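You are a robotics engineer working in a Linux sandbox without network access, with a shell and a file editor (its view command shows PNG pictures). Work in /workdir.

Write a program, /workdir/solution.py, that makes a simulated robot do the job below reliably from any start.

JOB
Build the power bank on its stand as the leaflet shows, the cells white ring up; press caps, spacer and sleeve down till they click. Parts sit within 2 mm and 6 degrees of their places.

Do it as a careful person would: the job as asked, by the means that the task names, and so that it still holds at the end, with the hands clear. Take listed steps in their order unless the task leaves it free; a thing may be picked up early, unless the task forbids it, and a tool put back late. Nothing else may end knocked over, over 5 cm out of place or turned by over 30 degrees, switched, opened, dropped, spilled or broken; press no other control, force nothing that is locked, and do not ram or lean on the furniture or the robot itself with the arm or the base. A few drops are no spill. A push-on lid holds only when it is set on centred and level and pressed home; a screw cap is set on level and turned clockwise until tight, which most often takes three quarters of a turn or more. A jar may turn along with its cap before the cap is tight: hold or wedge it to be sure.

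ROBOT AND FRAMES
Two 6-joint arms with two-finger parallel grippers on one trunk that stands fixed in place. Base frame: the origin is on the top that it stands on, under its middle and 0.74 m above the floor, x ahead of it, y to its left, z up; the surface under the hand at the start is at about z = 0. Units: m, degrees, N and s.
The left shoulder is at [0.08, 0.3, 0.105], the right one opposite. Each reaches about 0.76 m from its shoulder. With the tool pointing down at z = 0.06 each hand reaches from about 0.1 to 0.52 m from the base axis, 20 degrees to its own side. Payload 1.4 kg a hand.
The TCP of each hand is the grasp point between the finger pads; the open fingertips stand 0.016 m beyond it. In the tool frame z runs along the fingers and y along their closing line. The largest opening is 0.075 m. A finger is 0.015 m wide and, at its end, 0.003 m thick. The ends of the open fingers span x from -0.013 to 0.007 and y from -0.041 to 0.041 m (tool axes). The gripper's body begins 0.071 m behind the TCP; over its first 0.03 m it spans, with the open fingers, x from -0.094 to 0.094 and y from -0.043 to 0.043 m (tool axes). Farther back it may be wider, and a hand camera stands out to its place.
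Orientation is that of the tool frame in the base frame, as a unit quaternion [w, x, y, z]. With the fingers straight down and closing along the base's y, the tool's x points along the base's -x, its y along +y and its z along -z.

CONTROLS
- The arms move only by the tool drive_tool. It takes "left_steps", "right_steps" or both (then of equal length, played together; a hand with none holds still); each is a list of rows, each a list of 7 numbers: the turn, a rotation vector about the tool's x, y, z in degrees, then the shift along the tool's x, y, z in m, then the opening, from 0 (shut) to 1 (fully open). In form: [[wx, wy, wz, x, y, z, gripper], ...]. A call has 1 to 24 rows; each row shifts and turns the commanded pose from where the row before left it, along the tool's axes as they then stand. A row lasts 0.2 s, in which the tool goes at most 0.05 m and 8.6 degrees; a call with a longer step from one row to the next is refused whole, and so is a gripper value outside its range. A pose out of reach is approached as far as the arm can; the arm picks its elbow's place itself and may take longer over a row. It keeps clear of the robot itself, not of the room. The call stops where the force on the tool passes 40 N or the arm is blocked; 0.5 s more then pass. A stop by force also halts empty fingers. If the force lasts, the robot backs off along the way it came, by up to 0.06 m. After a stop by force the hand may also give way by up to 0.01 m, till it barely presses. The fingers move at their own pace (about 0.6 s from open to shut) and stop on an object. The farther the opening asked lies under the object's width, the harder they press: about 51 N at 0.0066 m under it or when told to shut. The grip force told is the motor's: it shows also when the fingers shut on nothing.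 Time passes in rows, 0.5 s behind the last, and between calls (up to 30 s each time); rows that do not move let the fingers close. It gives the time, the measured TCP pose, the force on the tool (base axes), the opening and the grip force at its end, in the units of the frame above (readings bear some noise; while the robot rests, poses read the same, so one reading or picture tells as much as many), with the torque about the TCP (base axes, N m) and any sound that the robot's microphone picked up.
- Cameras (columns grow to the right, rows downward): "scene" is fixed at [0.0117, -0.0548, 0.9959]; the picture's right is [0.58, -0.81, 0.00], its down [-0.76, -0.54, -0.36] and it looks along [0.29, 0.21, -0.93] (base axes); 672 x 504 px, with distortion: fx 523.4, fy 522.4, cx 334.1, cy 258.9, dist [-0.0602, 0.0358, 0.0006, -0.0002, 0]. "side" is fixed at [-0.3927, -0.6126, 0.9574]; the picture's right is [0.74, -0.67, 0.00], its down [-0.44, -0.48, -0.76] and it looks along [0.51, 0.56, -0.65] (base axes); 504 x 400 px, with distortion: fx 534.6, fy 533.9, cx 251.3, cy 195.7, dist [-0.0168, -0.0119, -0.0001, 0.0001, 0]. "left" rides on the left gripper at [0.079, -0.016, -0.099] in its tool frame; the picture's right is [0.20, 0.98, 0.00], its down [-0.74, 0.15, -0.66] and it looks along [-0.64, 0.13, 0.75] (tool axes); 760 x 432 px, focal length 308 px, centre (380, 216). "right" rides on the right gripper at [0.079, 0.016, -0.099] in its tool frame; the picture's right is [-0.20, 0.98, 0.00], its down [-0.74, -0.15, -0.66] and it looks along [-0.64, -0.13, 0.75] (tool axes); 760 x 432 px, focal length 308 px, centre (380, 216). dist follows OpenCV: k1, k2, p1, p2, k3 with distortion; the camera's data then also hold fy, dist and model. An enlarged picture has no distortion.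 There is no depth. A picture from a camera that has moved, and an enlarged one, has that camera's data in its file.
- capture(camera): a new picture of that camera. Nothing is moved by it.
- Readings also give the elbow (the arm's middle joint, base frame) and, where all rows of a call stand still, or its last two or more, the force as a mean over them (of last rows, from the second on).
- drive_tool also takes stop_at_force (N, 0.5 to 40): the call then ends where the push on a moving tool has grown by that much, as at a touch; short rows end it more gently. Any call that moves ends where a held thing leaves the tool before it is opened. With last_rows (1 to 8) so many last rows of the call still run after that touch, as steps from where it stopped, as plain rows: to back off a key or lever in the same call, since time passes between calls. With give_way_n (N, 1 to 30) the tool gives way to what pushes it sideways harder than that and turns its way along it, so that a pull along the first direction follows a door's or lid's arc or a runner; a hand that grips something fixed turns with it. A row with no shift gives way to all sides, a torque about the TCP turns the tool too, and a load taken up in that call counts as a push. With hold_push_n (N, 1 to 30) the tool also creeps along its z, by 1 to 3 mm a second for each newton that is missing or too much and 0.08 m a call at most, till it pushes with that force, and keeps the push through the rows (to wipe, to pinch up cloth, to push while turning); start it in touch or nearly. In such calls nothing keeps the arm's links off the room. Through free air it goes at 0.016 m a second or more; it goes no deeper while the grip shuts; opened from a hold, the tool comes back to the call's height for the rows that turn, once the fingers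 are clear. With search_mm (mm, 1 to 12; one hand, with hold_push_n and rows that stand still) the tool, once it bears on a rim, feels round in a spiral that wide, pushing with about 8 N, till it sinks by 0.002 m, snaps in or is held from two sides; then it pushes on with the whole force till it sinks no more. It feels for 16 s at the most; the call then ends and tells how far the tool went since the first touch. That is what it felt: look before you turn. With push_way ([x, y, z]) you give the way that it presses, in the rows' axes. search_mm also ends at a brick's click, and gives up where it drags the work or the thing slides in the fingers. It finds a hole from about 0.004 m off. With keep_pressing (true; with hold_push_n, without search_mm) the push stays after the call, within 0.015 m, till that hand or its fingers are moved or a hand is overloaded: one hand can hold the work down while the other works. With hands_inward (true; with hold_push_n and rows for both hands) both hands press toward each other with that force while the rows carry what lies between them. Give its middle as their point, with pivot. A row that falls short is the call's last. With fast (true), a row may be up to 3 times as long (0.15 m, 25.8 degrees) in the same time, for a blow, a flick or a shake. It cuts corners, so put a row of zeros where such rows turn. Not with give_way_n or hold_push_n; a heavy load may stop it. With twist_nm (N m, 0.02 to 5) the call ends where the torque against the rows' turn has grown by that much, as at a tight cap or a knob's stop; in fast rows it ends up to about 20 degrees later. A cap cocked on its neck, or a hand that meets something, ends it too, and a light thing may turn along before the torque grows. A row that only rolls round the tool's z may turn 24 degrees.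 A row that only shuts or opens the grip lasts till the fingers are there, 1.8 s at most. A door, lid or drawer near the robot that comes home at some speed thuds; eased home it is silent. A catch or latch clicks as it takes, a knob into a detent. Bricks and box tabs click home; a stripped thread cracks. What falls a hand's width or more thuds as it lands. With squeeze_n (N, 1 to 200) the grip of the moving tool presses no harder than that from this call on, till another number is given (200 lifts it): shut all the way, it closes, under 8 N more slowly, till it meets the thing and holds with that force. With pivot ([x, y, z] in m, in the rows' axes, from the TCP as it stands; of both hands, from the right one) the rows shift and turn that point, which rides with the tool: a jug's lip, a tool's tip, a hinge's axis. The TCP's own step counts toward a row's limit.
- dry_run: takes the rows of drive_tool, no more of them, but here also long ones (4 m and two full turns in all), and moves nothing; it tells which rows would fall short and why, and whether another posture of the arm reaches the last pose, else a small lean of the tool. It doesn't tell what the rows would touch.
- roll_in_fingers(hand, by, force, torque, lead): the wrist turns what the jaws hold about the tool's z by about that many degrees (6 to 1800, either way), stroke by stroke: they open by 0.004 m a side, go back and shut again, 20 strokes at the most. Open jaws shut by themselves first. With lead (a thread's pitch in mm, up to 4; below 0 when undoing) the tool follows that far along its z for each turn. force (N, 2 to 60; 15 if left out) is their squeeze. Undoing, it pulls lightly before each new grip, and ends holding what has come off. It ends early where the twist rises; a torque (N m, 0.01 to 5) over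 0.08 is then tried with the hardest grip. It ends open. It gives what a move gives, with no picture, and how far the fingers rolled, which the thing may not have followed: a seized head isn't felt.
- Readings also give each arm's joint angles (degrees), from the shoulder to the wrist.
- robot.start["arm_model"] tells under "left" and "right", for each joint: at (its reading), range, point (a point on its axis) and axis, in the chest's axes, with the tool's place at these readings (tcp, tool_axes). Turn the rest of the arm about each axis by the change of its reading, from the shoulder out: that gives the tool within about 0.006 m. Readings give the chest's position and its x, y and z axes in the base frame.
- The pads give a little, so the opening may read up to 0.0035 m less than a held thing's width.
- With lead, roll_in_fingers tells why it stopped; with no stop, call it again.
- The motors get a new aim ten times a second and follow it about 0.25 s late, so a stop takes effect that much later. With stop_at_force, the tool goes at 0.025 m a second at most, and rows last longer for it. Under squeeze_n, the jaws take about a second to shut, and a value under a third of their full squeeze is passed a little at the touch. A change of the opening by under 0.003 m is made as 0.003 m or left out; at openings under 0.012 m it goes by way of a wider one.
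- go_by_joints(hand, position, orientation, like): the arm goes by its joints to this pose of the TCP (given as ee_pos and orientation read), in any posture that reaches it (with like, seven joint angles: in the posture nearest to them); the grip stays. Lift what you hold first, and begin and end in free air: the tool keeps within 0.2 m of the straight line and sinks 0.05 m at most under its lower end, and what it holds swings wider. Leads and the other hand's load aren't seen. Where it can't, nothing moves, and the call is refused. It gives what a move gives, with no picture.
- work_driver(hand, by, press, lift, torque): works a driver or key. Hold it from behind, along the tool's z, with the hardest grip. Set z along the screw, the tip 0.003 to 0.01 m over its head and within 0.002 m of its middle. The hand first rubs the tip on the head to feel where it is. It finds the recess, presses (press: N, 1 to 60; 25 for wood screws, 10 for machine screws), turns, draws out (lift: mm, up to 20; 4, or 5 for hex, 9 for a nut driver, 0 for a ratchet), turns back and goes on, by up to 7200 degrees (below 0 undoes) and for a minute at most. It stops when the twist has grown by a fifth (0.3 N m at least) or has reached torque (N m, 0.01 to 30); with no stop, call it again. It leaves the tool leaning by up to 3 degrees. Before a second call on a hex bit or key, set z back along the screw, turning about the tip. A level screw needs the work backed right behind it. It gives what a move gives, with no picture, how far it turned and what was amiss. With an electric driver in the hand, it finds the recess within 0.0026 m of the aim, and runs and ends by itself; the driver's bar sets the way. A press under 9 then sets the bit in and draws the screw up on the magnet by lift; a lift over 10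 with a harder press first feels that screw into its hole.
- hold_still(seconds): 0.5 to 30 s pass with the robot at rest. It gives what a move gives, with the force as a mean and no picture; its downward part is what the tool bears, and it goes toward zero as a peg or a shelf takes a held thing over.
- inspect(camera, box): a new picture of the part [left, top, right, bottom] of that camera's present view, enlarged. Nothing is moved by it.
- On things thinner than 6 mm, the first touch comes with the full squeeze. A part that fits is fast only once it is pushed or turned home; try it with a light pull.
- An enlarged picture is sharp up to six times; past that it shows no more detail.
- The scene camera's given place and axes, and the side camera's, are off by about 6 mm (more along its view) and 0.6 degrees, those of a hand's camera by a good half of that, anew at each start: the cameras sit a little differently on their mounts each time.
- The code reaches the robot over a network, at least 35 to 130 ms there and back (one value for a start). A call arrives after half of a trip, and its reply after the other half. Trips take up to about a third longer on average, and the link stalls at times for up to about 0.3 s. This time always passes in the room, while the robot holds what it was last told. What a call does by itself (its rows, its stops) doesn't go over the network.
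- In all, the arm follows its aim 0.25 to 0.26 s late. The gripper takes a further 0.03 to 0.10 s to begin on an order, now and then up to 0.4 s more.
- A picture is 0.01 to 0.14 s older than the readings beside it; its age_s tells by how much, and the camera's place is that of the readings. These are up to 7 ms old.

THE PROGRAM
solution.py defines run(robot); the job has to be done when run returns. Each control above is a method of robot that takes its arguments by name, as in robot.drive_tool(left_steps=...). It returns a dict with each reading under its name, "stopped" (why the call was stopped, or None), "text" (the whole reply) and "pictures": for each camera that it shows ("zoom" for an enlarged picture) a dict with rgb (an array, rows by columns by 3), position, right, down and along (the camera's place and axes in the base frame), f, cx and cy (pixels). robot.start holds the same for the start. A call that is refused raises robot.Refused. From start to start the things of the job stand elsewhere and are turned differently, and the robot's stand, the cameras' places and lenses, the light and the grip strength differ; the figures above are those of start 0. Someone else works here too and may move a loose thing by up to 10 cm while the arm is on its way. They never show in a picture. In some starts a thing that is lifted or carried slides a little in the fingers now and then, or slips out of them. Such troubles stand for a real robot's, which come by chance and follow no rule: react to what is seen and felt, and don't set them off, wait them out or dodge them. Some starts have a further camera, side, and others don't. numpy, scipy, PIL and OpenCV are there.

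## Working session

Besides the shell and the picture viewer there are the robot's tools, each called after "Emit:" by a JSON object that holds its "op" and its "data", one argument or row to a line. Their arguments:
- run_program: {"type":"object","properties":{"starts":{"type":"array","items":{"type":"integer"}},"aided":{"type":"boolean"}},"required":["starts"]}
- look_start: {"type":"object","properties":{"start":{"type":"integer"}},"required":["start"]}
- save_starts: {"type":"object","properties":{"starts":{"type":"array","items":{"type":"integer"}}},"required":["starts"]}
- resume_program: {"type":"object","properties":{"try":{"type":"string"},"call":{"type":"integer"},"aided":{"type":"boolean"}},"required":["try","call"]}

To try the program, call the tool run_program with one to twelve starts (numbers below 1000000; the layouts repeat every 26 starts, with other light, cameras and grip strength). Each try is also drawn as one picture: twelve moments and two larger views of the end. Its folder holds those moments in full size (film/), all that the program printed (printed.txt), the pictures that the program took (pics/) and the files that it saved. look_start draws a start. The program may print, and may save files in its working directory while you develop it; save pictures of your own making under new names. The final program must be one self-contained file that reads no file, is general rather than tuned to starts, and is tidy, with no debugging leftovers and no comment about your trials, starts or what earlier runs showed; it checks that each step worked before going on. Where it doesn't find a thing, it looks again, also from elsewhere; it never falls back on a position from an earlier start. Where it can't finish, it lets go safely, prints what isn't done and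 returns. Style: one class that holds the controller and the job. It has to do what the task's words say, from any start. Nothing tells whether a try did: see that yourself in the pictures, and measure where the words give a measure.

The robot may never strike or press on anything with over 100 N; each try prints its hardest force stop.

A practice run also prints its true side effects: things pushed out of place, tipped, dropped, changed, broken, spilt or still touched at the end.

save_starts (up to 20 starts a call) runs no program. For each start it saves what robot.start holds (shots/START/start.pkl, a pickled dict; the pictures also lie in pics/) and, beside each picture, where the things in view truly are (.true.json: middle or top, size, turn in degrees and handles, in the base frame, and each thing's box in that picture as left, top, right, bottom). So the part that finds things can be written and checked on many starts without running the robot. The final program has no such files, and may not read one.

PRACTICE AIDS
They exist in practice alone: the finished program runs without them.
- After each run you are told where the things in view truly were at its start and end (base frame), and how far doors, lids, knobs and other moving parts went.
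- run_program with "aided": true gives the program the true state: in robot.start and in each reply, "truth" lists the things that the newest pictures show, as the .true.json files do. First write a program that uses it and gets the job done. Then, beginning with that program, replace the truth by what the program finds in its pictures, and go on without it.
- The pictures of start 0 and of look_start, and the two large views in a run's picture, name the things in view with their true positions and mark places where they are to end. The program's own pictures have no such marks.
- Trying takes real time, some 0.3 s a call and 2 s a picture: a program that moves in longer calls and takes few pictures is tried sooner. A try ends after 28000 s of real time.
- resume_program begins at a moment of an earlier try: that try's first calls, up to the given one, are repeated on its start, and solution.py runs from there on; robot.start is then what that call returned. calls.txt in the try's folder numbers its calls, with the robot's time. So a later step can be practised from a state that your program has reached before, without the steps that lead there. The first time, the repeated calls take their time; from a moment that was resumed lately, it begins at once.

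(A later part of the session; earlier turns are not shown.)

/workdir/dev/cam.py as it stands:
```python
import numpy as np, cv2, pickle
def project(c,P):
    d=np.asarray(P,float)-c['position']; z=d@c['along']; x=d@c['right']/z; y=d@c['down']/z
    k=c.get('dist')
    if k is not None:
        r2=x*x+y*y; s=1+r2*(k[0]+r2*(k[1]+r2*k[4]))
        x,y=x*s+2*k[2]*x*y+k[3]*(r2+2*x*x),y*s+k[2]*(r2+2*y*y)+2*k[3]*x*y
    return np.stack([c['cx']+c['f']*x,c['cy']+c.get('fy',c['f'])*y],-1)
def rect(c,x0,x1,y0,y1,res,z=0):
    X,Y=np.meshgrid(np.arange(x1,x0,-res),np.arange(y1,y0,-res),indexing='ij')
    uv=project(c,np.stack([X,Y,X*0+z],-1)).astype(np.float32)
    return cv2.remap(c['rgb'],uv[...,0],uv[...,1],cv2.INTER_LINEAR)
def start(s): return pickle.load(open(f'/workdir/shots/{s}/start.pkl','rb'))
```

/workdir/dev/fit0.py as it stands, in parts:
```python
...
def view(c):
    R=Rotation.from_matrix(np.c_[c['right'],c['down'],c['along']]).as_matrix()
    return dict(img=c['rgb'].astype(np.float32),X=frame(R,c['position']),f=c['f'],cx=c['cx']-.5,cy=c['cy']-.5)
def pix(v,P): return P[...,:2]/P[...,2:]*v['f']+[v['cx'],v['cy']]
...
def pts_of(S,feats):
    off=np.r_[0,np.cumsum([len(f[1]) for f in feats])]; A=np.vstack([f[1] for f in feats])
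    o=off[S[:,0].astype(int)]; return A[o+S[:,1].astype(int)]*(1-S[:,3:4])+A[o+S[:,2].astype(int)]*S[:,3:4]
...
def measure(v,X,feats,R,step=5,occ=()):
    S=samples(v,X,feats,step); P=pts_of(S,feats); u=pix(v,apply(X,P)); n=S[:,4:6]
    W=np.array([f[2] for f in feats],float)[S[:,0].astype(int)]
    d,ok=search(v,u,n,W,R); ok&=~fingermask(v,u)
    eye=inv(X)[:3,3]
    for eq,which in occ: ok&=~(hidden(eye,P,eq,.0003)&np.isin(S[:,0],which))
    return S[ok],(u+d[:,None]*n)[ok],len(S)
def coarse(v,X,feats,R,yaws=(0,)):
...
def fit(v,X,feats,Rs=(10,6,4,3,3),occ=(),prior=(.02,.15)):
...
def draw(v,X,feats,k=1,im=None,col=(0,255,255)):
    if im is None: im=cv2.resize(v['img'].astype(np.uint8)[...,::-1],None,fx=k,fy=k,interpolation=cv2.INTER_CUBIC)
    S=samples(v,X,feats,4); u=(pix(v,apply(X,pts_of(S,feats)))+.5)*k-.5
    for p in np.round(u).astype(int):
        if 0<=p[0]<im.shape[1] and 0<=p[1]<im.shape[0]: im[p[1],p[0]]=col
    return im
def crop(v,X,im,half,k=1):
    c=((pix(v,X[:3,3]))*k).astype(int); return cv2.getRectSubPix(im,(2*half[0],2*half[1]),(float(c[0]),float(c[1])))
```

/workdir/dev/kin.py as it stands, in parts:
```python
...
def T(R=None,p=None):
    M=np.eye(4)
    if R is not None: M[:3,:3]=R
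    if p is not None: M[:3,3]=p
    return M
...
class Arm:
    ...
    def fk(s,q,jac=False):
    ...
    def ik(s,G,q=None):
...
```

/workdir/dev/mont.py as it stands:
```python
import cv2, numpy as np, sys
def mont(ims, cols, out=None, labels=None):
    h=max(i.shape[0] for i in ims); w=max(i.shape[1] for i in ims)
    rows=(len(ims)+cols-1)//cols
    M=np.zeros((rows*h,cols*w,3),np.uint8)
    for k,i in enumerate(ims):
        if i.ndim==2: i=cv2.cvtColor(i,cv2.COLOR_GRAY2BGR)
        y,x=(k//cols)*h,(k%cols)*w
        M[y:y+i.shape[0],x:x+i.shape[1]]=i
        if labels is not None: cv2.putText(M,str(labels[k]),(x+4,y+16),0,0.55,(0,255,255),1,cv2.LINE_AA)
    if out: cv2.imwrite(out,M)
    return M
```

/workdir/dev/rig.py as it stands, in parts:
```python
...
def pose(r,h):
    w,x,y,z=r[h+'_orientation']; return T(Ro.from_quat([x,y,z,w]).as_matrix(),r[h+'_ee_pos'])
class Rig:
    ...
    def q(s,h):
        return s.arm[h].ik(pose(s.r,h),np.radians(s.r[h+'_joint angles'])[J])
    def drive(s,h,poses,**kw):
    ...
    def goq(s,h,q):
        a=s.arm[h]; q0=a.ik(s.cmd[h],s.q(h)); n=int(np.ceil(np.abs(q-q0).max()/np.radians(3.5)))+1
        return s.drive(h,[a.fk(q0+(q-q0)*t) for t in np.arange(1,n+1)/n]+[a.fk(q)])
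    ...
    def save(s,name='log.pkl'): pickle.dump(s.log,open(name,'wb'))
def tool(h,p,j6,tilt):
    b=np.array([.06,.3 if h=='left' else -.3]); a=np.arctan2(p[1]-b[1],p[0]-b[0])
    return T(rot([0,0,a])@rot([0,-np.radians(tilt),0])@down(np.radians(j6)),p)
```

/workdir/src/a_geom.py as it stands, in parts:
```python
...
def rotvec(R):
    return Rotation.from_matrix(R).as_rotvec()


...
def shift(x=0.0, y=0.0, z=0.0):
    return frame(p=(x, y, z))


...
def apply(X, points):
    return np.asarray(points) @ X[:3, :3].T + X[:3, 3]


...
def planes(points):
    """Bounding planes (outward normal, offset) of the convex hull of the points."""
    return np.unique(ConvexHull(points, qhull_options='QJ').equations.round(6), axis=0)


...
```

View /workdir/v/a.png

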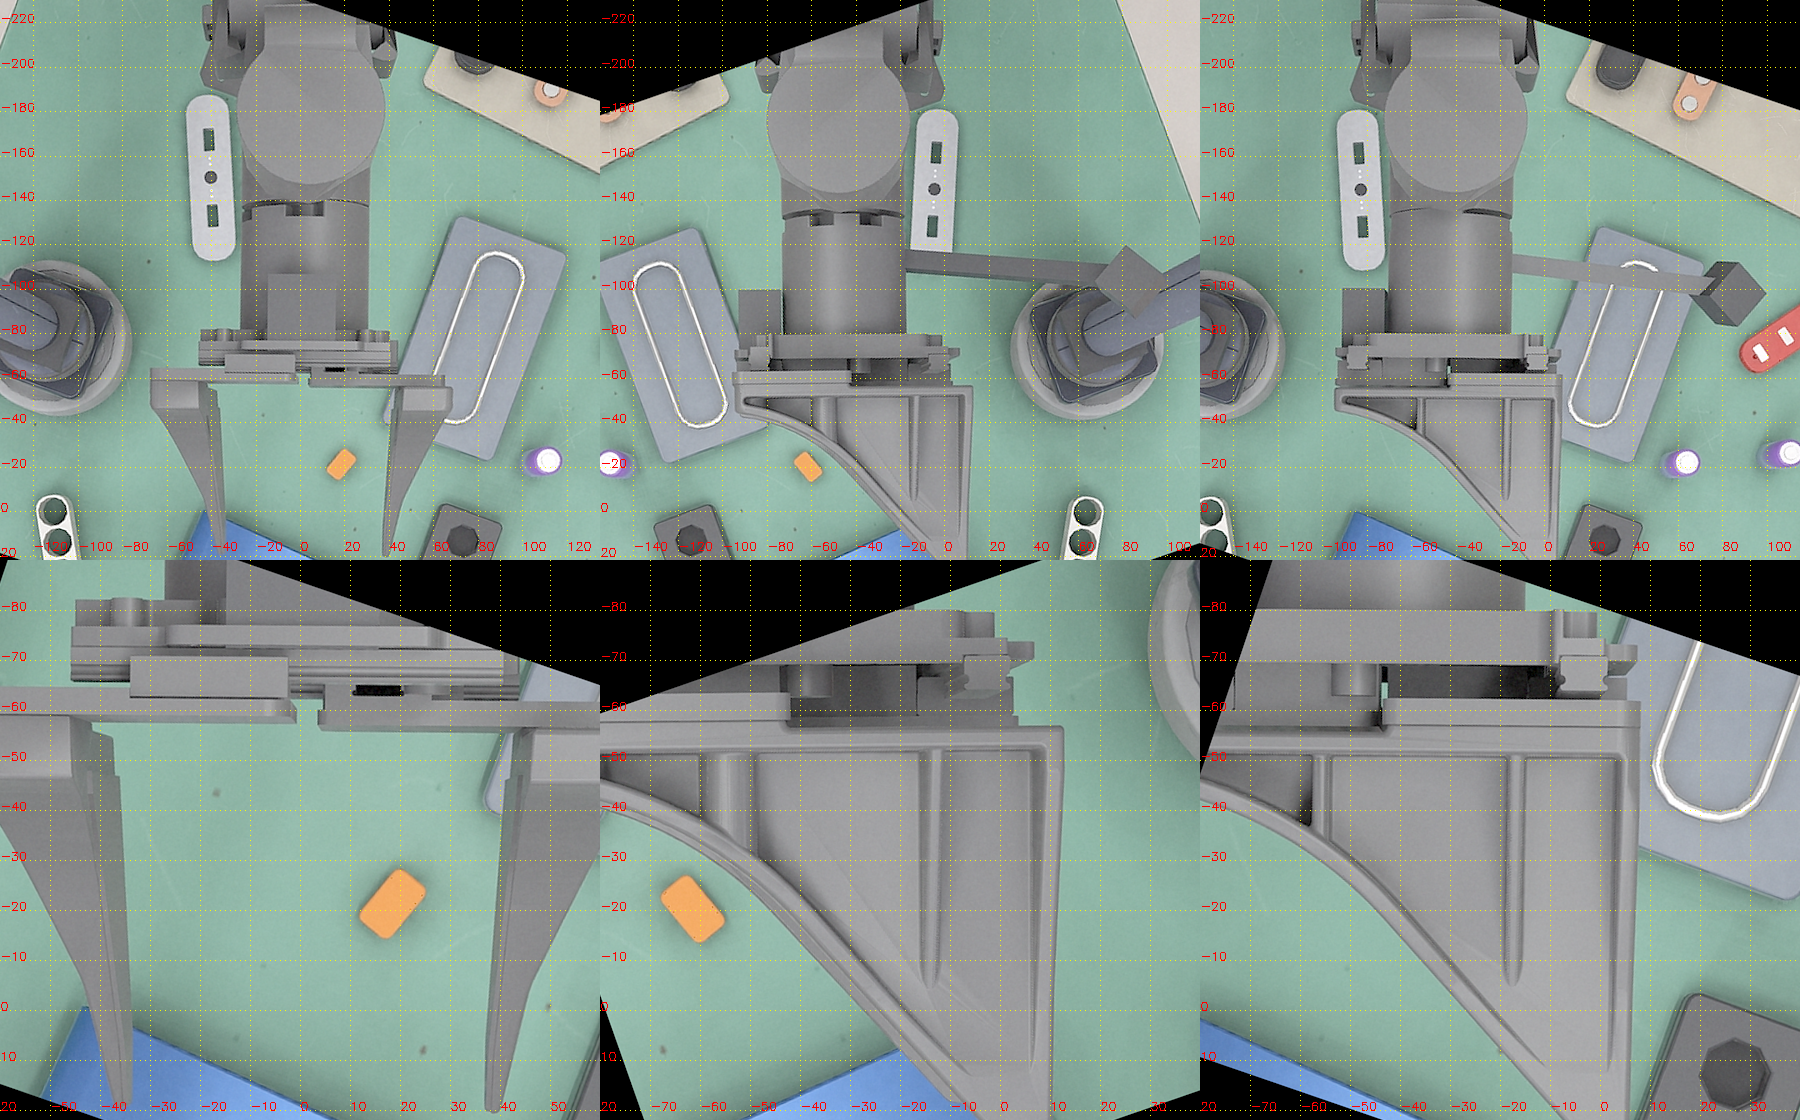

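```bash
cd /workdir
cat > solution.py <<'E'
import sys; sys.path.insert(0,'/workdir/dev')
from rig import *
def run(robot):
    g=Rig(robot)
    try: body(robot,g)
    finally: g.save()
def body(robot,g):
    h='left'; a=g.arm[h]
    g.goq(h,a.ik(tool(h,[.264,.1,.11],0,0)))
    q0=a.ik(tool(h,[.264,.1,.06],-45,0)); g.goq(h,q0)
    db=np.radians([.45,1.0,.8,.5,.55,.45])
    g.drive(h,[a.fk(q0+db*s) for s in [2.5*(-.8)**k for k in range(10)]+[0]])
    bias=q0-g.q(h)
    for j in range(6):
        for sg in (1,-1):
            for m in (.75,1,1.25,1.5,1.75,2,2.25,2.5,2.75,3):
                for rep in range(2):
                    qc=g.q(h)+bias; q=qc.copy(); q[j]+=sg*m*db[j]; g.drive(h,[a.fk(q),a.fk(qc),a.fk(qc),a.fk(qc)]); g.log.append(('pulse',j,sg*m))
    for k in range(6):
        g.g[h]=[.5,.2,.1,0,.3,1][k]; g.drive(h,[g.cmd[h]]*4); print(g.r['left_width'],g.r['left_finger_force'],g.r['left_ee_pos'])
E
cat > /tmp/b.py <<'E'
import sys; sys.path.insert(0,'dev')
from rig import *
import glob
st=pickle.load(open('shots/8/start.pkl','rb')); a=Arm(st,'left')
np.set_printoptions(precision=2)
for f in sorted(glob.glob('runs/*/log.pkl'))[-3::2]:
    L=pickle.load(open(f,'rb')); D=[]; PP={}; last=None
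    for l in L:
        if l[0]=='move':
            r=l[3]; Tm=pose(r,'left'); q=a.ik(Tm,np.radians(r['left_joint angles'])[J]); qc=a.ik(l[2],q); Jc=a.fk(q,True)[1]
            D.append(np.r_[np.degrees(qc-q),Jc.T@np.r_[r.get('left_mean force',r['left_contact_force']),r['left_torque']]])
            d=None if last is None else Tm[:3,3]-last; last=Tm[:3,3]
        if l[0]=='pulse':
            c=Jc[:3,l[1]]; PP.setdefault((l[1],l[2]>0),[]).append((d@c/np.linalg.norm(c)*1e3,np.linalg.norm(d-c*(d@c)/(c@c))*1e3))
    D=np.array(D)
    for j in range(6):
        k=np.polyfit(D[:,6+j],D[:,j],1); print(j,'deg/Nm, off',k,'res %.2f of %.2f'%(np.std(D[:,j]-np.polyval(k,D[:,6+j])),D[:,j].std()),'tau sd %.3f'%D[:,6+j].std())
for k,v in PP.items(): v=np.array(v); print(k,' '.join('%.1f'%x for x in v[:,0]),'| cross %.2f'%v[:,1].mean())
E
```

```text
(no output)
```

Emit:
{"op": "run_program", "data": {
  "starts": [25]
}}

```text
start 25: the program crashed; ended at 7 s after 3 calls; force stops 0; side effects: none; picture: runs/011_start25/film.png
truly, at the start (base frame, m): steel assembly stand middle [0.264, 0.1, 0.009], turned -90.0 degrees; copper contact plate middle [0.259, 0.317, 0.015], turned -96.0 degrees; purple round cell middle [0.393, 0.065, 0.033], turned 36.0 degrees; purple round cell middle [0.185, -0.212, 0.033], turned 161.0 degrees; purple round cell middle [0.331, 0.035, 0.033], turned 92.0 degrees; purple round cell middle [0.377, -0.138, 0.033], turned -107.0 degrees; purple round cell middle [0.14, 0.103, 0.033], turned 151.0 degrees; red cell bridge middle [0.386, 0.164, 0.008], turned -126.0 degrees; green charger board middle [0.37, 0.304, 0.018], turned -96.0 degrees; black foot cap middle [0.203, 0.323, 0.018], turned -96.0 degrees;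 white cell spacer middle [0.06, -0.145, 0.011], turned -60.0 degrees; blue metal sleeve middle [0.186, -0.119, 0.015], turned 176.0 degrees; grey top cap middle [0.058, 0.141, 0.004], turned -67.0 degrees; orange dust cap middle [0.266, -0.211, 0.005], turned 62.0 degrees; orange dust cap middle [0.21, -0.011, 0.005], turned -109.0 degrees; red parts bin middle [0.545, 0.397, 0.063], turned -94.0 degrees
truly, at the end (base frame, m): steel assembly stand middle [0.264, 0.1, 0.009], turned -90.0 degrees; copper contact plate middle [0.259, 0.317, 0.015], turned -96.0 degrees; purple round cell middle [0.393, 0.065, 0.033], turned 36.0 degrees; purple round cell middle [0.185, -0.212, 0.033], turned 161.0 degrees; purple round cell middle [0.331, 0.035, 0.033], turned 92.0 degrees; purple round cell middle [0.377, -0.138, 0.033], turned -107.0 degrees; purple round cell middle [0.14, 0.103, 0.033], turned 151.0 degrees; red cell bridge middle [0.386, 0.164, 0.008], turned -126.0 degrees; green charger board middle [0.37, 0.304, 0.018], turned -96.0 degrees; black foot cap middle [0.203, 0.323, 0.018], turned -96.0 degrees; white cell spacer middle [0.06, -0.145, 0.011], turned -60.0 degrees; blue metal sleeve middle [0.186, -0.119, 0.015], turned 176.0 degrees; grey top cap middle [0.058, 0.141, 0.004], turned -67.0 degrees; orange dust cap middle [0.266, -0.211, 0.005], turned 62.0 degrees; orange dust cap middle [0.21, -0.011, 0.005], turned -109.0 degrees; new socket board middle [0.239, -0.305, 0.015], turned -90.0 degrees
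Traceback (most recent call last):
  File "solution.py", line 5, in run
    try: body(robot,g)
         ~~~~^^^^^^^^^
  File "solution.py", line 12, in body
    g.drive(h,[a.fk(q0+db*s) for s in [2.5*(-.8)**k for k in range(10)]+[0]])
    ~~~~~~~^^^^^^^^^^^^^^^^^^^^^^^^^^^^^^^^^^^^^^^^^^^^^^^^^^^^^^^^^^^^^^^^^^
  File "/workdir/dev/rig.py", line 17, in drive
    s.r=s.robot.drive_tool(**{h+'_steps':rows[i:i+24]},**kw)
        ~~~~~~~~~~~~~~~~~~^^^^^^^^^^^^^^^^^^^^^^^^^^^^^^^^^^
Refused: row 2 steps farther than a row can; nothing moved
```

```bash
cd /workdir; python3 /tmp/b.py
```

```text
0 deg/Nm, off [-0.08 -0.29] res 0.20 of 0.20 tau sd 0.182
1 deg/Nm, off [-0.01  0.3 ] res 0.51 of 0.51 tau sd 0.224
2 deg/Nm, off [-0.35 -0.62] res 0.31 of 0.34 tau sd 0.359
3 deg/Nm, off [0.05 0.29] res 0.26 of 0.26 tau sd 0.257
4 deg/Nm, off [-0.03  0.25] res 0.23 of 0.23 tau sd 0.086
5 deg/Nm, off [-1.92  0.18] res 0.25 of 0.26 tau sd 0.044
0 deg/Nm, off [0.75 0.48] res 0.00 of 0.09 tau sd 0.118
1 deg/Nm, off [-1.01 -1.01] res 0.00 of 0.14 tau sd 0.142
2 deg/Nm, off [5.27 4.02] res 0.00 of 0.43 tau sd 0.082
3 deg/Nm, off [2.06 0.8 ] res 0.00 of 0.15 tau sd 0.075
4 deg/Nm, off [0.34 0.41] res 0.00 of 0.03 tau sd 0.084
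5 deg/Nm, off [-10.47  -1.04] res 0.00 of 0.23 tau sd 0.022
```

```bash
cd /workdir; sed -i 's/q0+db\*s)/q0+db*s*np.array([1,1,-1,1,1,1]))/' solution.py; sed -i 's/\[-3::2\]/[-1:]/' /tmp/b.py
```

```text
(no output)
```

Emit:
{"op": "run_program", "data": {
  "starts": [25],
  "aided": true
}}

```text
start 25: the program ran to its end; ended at 348 s after 249 calls; force stops 0; side effects: none; picture: runs/012_start25/film.png
truly, at the start (base frame, m): steel assembly stand middle [0.264, 0.1, 0.009], turned -90.0 degrees; copper contact plate middle [0.259, 0.317, 0.015], turned -96.0 degrees; purple round cell middle [0.393, 0.065, 0.033], turned 36.0 degrees; purple round cell middle [0.185, -0.212, 0.033], turned 161.0 degrees; purple round cell middle [0.331, 0.035, 0.033], turned 92.0 degrees; purple round cell middle [0.377, -0.138, 0.033], turned -107.0 degrees; purple round cell middle [0.14, 0.103, 0.033], turned 151.0 degrees; red cell bridge middle [0.386, 0.164, 0.008], turned -126.0 degrees; green charger board middle [0.37, 0.304, 0.018], turned -96.0 degrees; black foot cap middle [0.203, 0.323, 0.018], turned -96.0 degrees; white cell spacer middle [0.06, -0.145, 0.011], turned -60.0 degrees; blue metal sleeve middle [0.186, -0.119, 0.015], turned 176.0 degrees; grey top cap middle [0.058, 0.141, 0.004], turned -67.0 degrees; orange dust cap middle [0.266, -0.211, 0.005], turned 62.0 degrees; orange dust cap middle [0.21, -0.011, 0.005], turned -109.0 degrees; red parts bin middle [0.545, 0.397, 0.063], turned -94.0 degrees
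truly, at the end (base frame, m): steel assembly stand middle [0.264, 0.1, 0.009], turned -90.0 degrees; copper contact plate middle [0.259, 0.317, 0.015], turned -96.0 degrees; purple round cell middle [0.393, 0.065, 0.033], turned 36.0 degrees; purple round cell middle [0.185, -0.212, 0.033], turned 161.0 degrees; purple round cell middle [0.331, 0.035, 0.033], turned 92.0 degrees; purple round cell middle [0.377, -0.138, 0.033], turned -107.0 degrees; purple round cell middle [0.14, 0.103, 0.033], turned 151.0 degrees; red cell bridge middle [0.386, 0.164, 0.008], turned -126.0 degrees; green charger board middle [0.37, 0.304, 0.018], turned -96.0 degrees; black foot cap middle [0.203, 0.323, 0.018], turned -96.0 degrees; white cell spacer middle [0.06, -0.145, 0.011], turned -60.0 degrees; blue metal sleeve middle [0.186, -0.119, 0.015], turned 176.0 degrees; grey top cap middle [0.058, 0.141, 0.004], turned -67.0 degrees; orange dust cap middle [0.266, -0.211, 0.005], turned 62.0 degrees; orange dust cap middle [0.21, -0.011, 0.005], turned -109.0 degrees; new socket board middle [0.239, -0.305, 0.015], turned -90.0 degrees
0.0379 0.0 [0.2758, 0.092, 0.1266]
0.0149 0.0 [0.276, 0.0922, 0.1266]
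0.0078 0.0 [0.2757, 0.0919, 0.1267]
0.0 38.6 [0.2759, 0.0921, 0.1267]
0.0221 0.1 [0.2757, 0.0919, 0.1268]
0.075 0.0 [0.2756, 0.0919, 0.1268]
```

```bash
cd /workdir; python3 /tmp/b.py
```

```text
0 deg/Nm, off [0.06 0.13] res 0.09 of 0.09 tau sd 0.072
1 deg/Nm, off [-0.46 -0.55] res 0.24 of 0.24 tau sd 0.090
2 deg/Nm, off [-0.19 -0.06] res 0.14 of 0.14 tau sd 0.206
3 deg/Nm, off [0.04 0.01] res 0.10 of 0.10 tau sd 0.129
4 deg/Nm, off [0.09 0.28] res 0.08 of 0.08 tau sd 0.044
5 deg/Nm, off [-0.44 -0.37] res 0.14 of 0.14 tau sd 0.028
(0, True) 0.4 -0.1 -0.1 -0.6 0.1 -0.1 0.0 0.5 0.1 0.1 0.4 0.1 -0.1 1.1 0.6 1.1 1.1 -0.1 1.5 1.6 | cross 0.17
(0, False) 0.5 0.1 0.3 0.1 -0.2 0.1 0.0 -0.2 0.2 0.1 -0.4 -0.1 0.3 -0.3 -0.1 -0.1 -0.1 -0.1 -0.9 -0.2 | cross 0.13
(1, True) 0.0 -0.0 0.2 -0.0 -0.0 -0.0 0.0 -0.1 -0.0 0.0 0.3 -0.0 -0.1 0.2 0.9 0.6 0.5 -0.1 1.6 1.1 | cross 0.28
(1, False) -1.4 -0.0 -0.2 -0.2 -0.3 -0.3 -0.4 -1.1 -2.0 -3.3 -4.4 -2.0 -4.7 -4.3 -5.6 -5.7 -6.2 -5.3 -7.0 -7.4 | cross 0.41
(2, True) -0.2 -0.1 0.4 0.8 0.9 0.1 -0.1 -0.1 1.6 2.3 2.3 0.2 2.1 1.5 1.9 1.3 2.2 3.5 2.4 1.8 | cross 0.36
(2, False) -0.2 -0.1 0.2 -0.1 -0.1 -0.5 -1.9 -0.2 -0.5 -2.1 -3.2 -0.1 -2.2 -4.4 -1.2 -1.5 -5.3 -3.2 -1.7 -2.2 | cross 0.33
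(3, True) -0.0 -0.1 0.1 -0.0 -0.1 0.0 0.1 -0.0 -0.0 -0.2 0.5 0.8 1.2 1.9 1.4 0.6 1.3 1.5 0.8 0.9 | cross 0.36
(3, False) 0.0 -0.2 -0.3 0.0 -0.3 -0.0 -0.0 -0.4 -0.6 -0.1 -0.3 -0.5 -0.9 -0.3 -0.2 -1.0 -1.7 -0.2 -1.8 -0.7 | cross 0.32
(4, True) -0.3 -0.6 0.0 -0.1 0.1 -0.0 -0.1 -0.2 0.1 0.4 0.9 0.8 0.4 0.8 1.3 0.5 0.5 0.6 0.9 1.0 | cross 0.15
(4, False) 0.2 0.5 -0.2 0.1 0.6 0.1 0.1 -0.1 -0.3 0.2 0.3 -0.6 -0.5 -0.1 0.3 0.4 -0.4 -0.4 0.5 -0.3 | cross 0.11
(5, True) -0.1 -0.0 0.0 0.1 -0.0 -0.3 -0.1 0.4 -0.0 0.2 -0.0 -0.2 0.2 -0.5 0.2 -0.1 0.0 -0.1 -0.2 0.0 | cross 0.19
(5, False) 0.0 0.0 -0.0 -0.2 -0.1 -0.5 -0.3 0.0 -0.1 -0.5 -0.1 -0.1 -0.2 -0.1 -0.3 -0.2 -0.7 -0.5 -0.5 -0.3 | cross 0.14
```

```bash
cd /workdir
cat > /tmp/a.py <<'E'
import sys; sys.path.insert(0,'dev')
from shapes0 import *
from mont import mont
from rig import pose
import cam
def finger(p,s,w):
    zt=16
    sec=[(zt,p['f0'],p['b0'],p['t0']),(zt-1.2,p['f1'],p['b1'],p['t1']),(-3,p['f2'],p['b2'],p['t2'])]
    return np.array([[x,s*(w/2+y),z] for z,f,b,t in sec for x,y in ((f,p['g']),(f,t),(b,t*p['k']),(b,p['g']))])*MM
def upper(s,w): return planes(np.array([[x,s*(w/2+y),z] for z,xs,ys in ((-1.5,(-21,9),(-1,9)),(-45,(-70,9),(-1,32))) for x in xs for y in ys])*MM)
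p=dict(f0=6,b0=-6,t0=2,f1=7,b1=-7,t1=3,f2=7,b2=-24,t2=7.5,k=.8,g=0)
L=pickle.load(open('runs/008_start8/log.pkl','rb')); obs=[]
MT={}
for l in L:
    if l[0]=='pic' and l[2].startswith('fingz') and l[2]!='fingz':
        v=view(l[3]); w=l[4][l[1]+'_width']*1e3; obs.append((l[1],v,inv(v['X'])@pose(l[4],l[1]),w))
W=(-.34,-.33,-.33); F=lambda p,w:[('hull',finger(p,s,w),W) for s in (-1,1)]
keys=list(p); p0=np.array(list(p.values()),float); x=np.r_[p0,np.zeros(6)]
def Xof(x,o): return o[2]@shift(*(x[-6:-3] if o[0]=='left' else x[-3:])*MM)
for hi,h in enumerate(('left','right')):
    o=[o for o in obs if o[0]==h][0]; X=coarse(o[1],o[2],F(p,o[3]),60); x[len(keys)+3*hi:][:3]=(inv(o[2])@X)[:3,3]/MM
print(x[-6:])
for R in (16,10,6,4,3,3):
    pp=dict(zip(keys,x)); M=[measure(o[1],Xof(x,o),F(pp,o[3]),R,step=3,occ=[(upper(s,o[3]),[0,1]) for s in(-1,1)]) for o in obs]
    def res(x):
        pp=dict(zip(keys,x)); return np.r_[np.concatenate([np.sum((m-pix(o[1],apply(Xof(x,o),pts_of(S,F(pp,o[3])))))*S[:,4:6],1) for o,(S,m,_) in zip(obs,M)]),(x[:len(keys)]-p0)/[1,1,1,.1,1,1,.5,2,2,.3,.02],x[-6:]/30]
    r=least_squares(res,x,loss='cauchy',f_scale=R/5); x=r.x
print(dict(zip(keys,x.round(2).tolist())),x[-6:],np.median(np.abs(r.fun)))
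p=dict(zip(keys,x)); ims=[]
for o in [obs[k] for k in (0,2,3,4,6,7)]:
    im=draw(o[1],Xof(x,o),F(p,o[3]),3); X=Xof(x,o)@shift(0,o[3]/2*MM*(-1 if o[0]=='left' else 1)*(1 if len(ims)%3 else -1),.008); ims.append(crop(o[1],X,im,(170,170),3))
mont(ims,6,'v/a.png')
T={'left':[],'right':[]}
for s in range(40):
    st=cam.start(s)
    for h in T:
        v=view(st['pictures'][h]); X0=inv(v['X'])@pose(st,h); Ft=F(p,st[h+'_width']*1e3); X=coarse(v,X0,Ft,21); X[:3,:3]=X0[:3,:3]
        X,q,rms,sd=fit(v,X,Ft,Rs=(5,3,3,3),occ=[(upper(k,75),[0,1]) for k in(-1,1)],prior=(.02,1e-5))
        T[h].append(np.r_[(inv(X0)@X)[:3,3]/MM,q,(inv(X0))[:3,3]/MM,rotvec(inv(X0)[:3,:3])])
for h,t in T.items(): t=np.array(t); print(h,np.median(t,0).round(4).tolist(),t.std(0), t[8,:4])
E
python3 /tmp/a.py
```

```text
[-5.263   0.2054 -4.4853 -0.1542 -0.907  -0.265 ]
{'f0': 4.94, 'b0': -4.38, 't0': 2.0, 'f1': 7.0, 'b1': -5.8, 't1': 2.69, 'f2': 4.33, 'b2': -22.08, 't2': 7.38, 'k': 0.8, 'g': 0.0} [-4.964   0.1725 -0.3821  1.0556 -0.8152  0.3752] 0.30892859687629765
left [-0.8065, -0.1757, -0.3, 0.3934, 79.2373, -16.438, -99.6355, -0.5988, -0.4882, 1.3043] [3.6882 2.5901 3.3911 0.0549 0.7118 0.6257 0.1732 0.0014 0.0011 0.0011] [-4.8873  0.1581 -0.6883  0.3043]
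right [0.5653, -0.7017, -2.1542, 0.4682, 78.9056, 16.0631, -100.1927, -0.5154, -0.6325, 1.6898] [3.3716 2.0913 3.3252 0.0564 0.7057 0.7213 0.2021 0.0013 0.0011 0.001 ] [ 1.1108 -0.7788  0.2992  0.4583]
```

View /workdir/v/a.png

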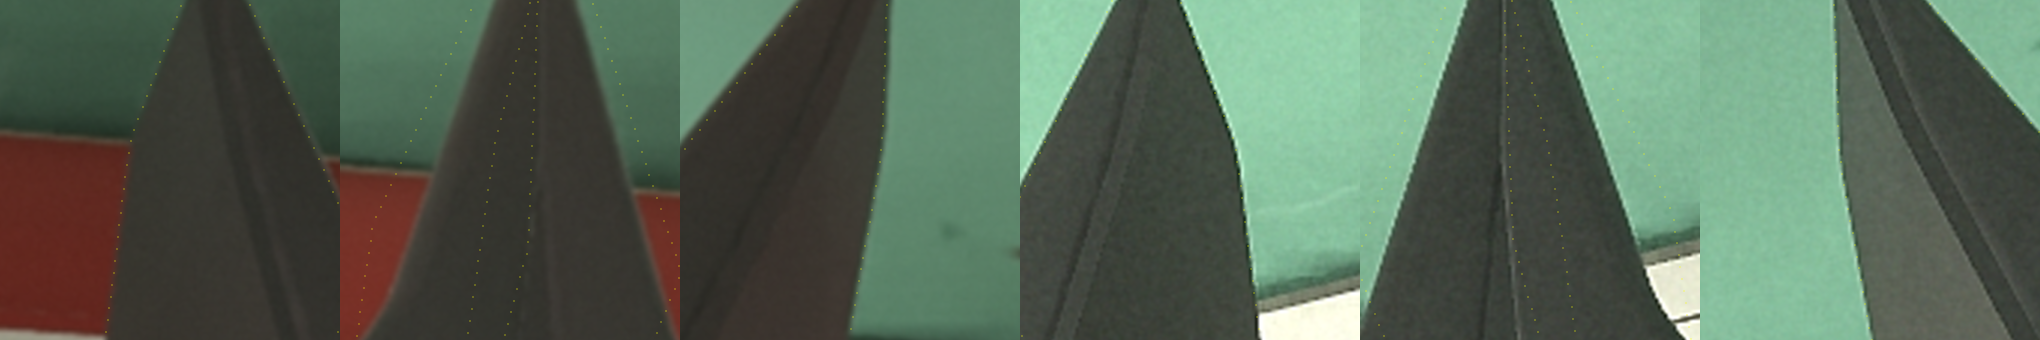

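```bash
cd /workdir; ls; ls dev src runs
```

```text
dev
pics
runs
shots
solution.py
src
start0
v
dev:
__pycache__
cam.py
fit0.py
kin.py
mont.py
rig.py
shapes0.py
tr.py

runs:
003_start1
004_start3
005_start3
006_start8
007_start8
008_start8
009_start8
010_start25
011_start25
012_start25

src:
a_geom.py
```

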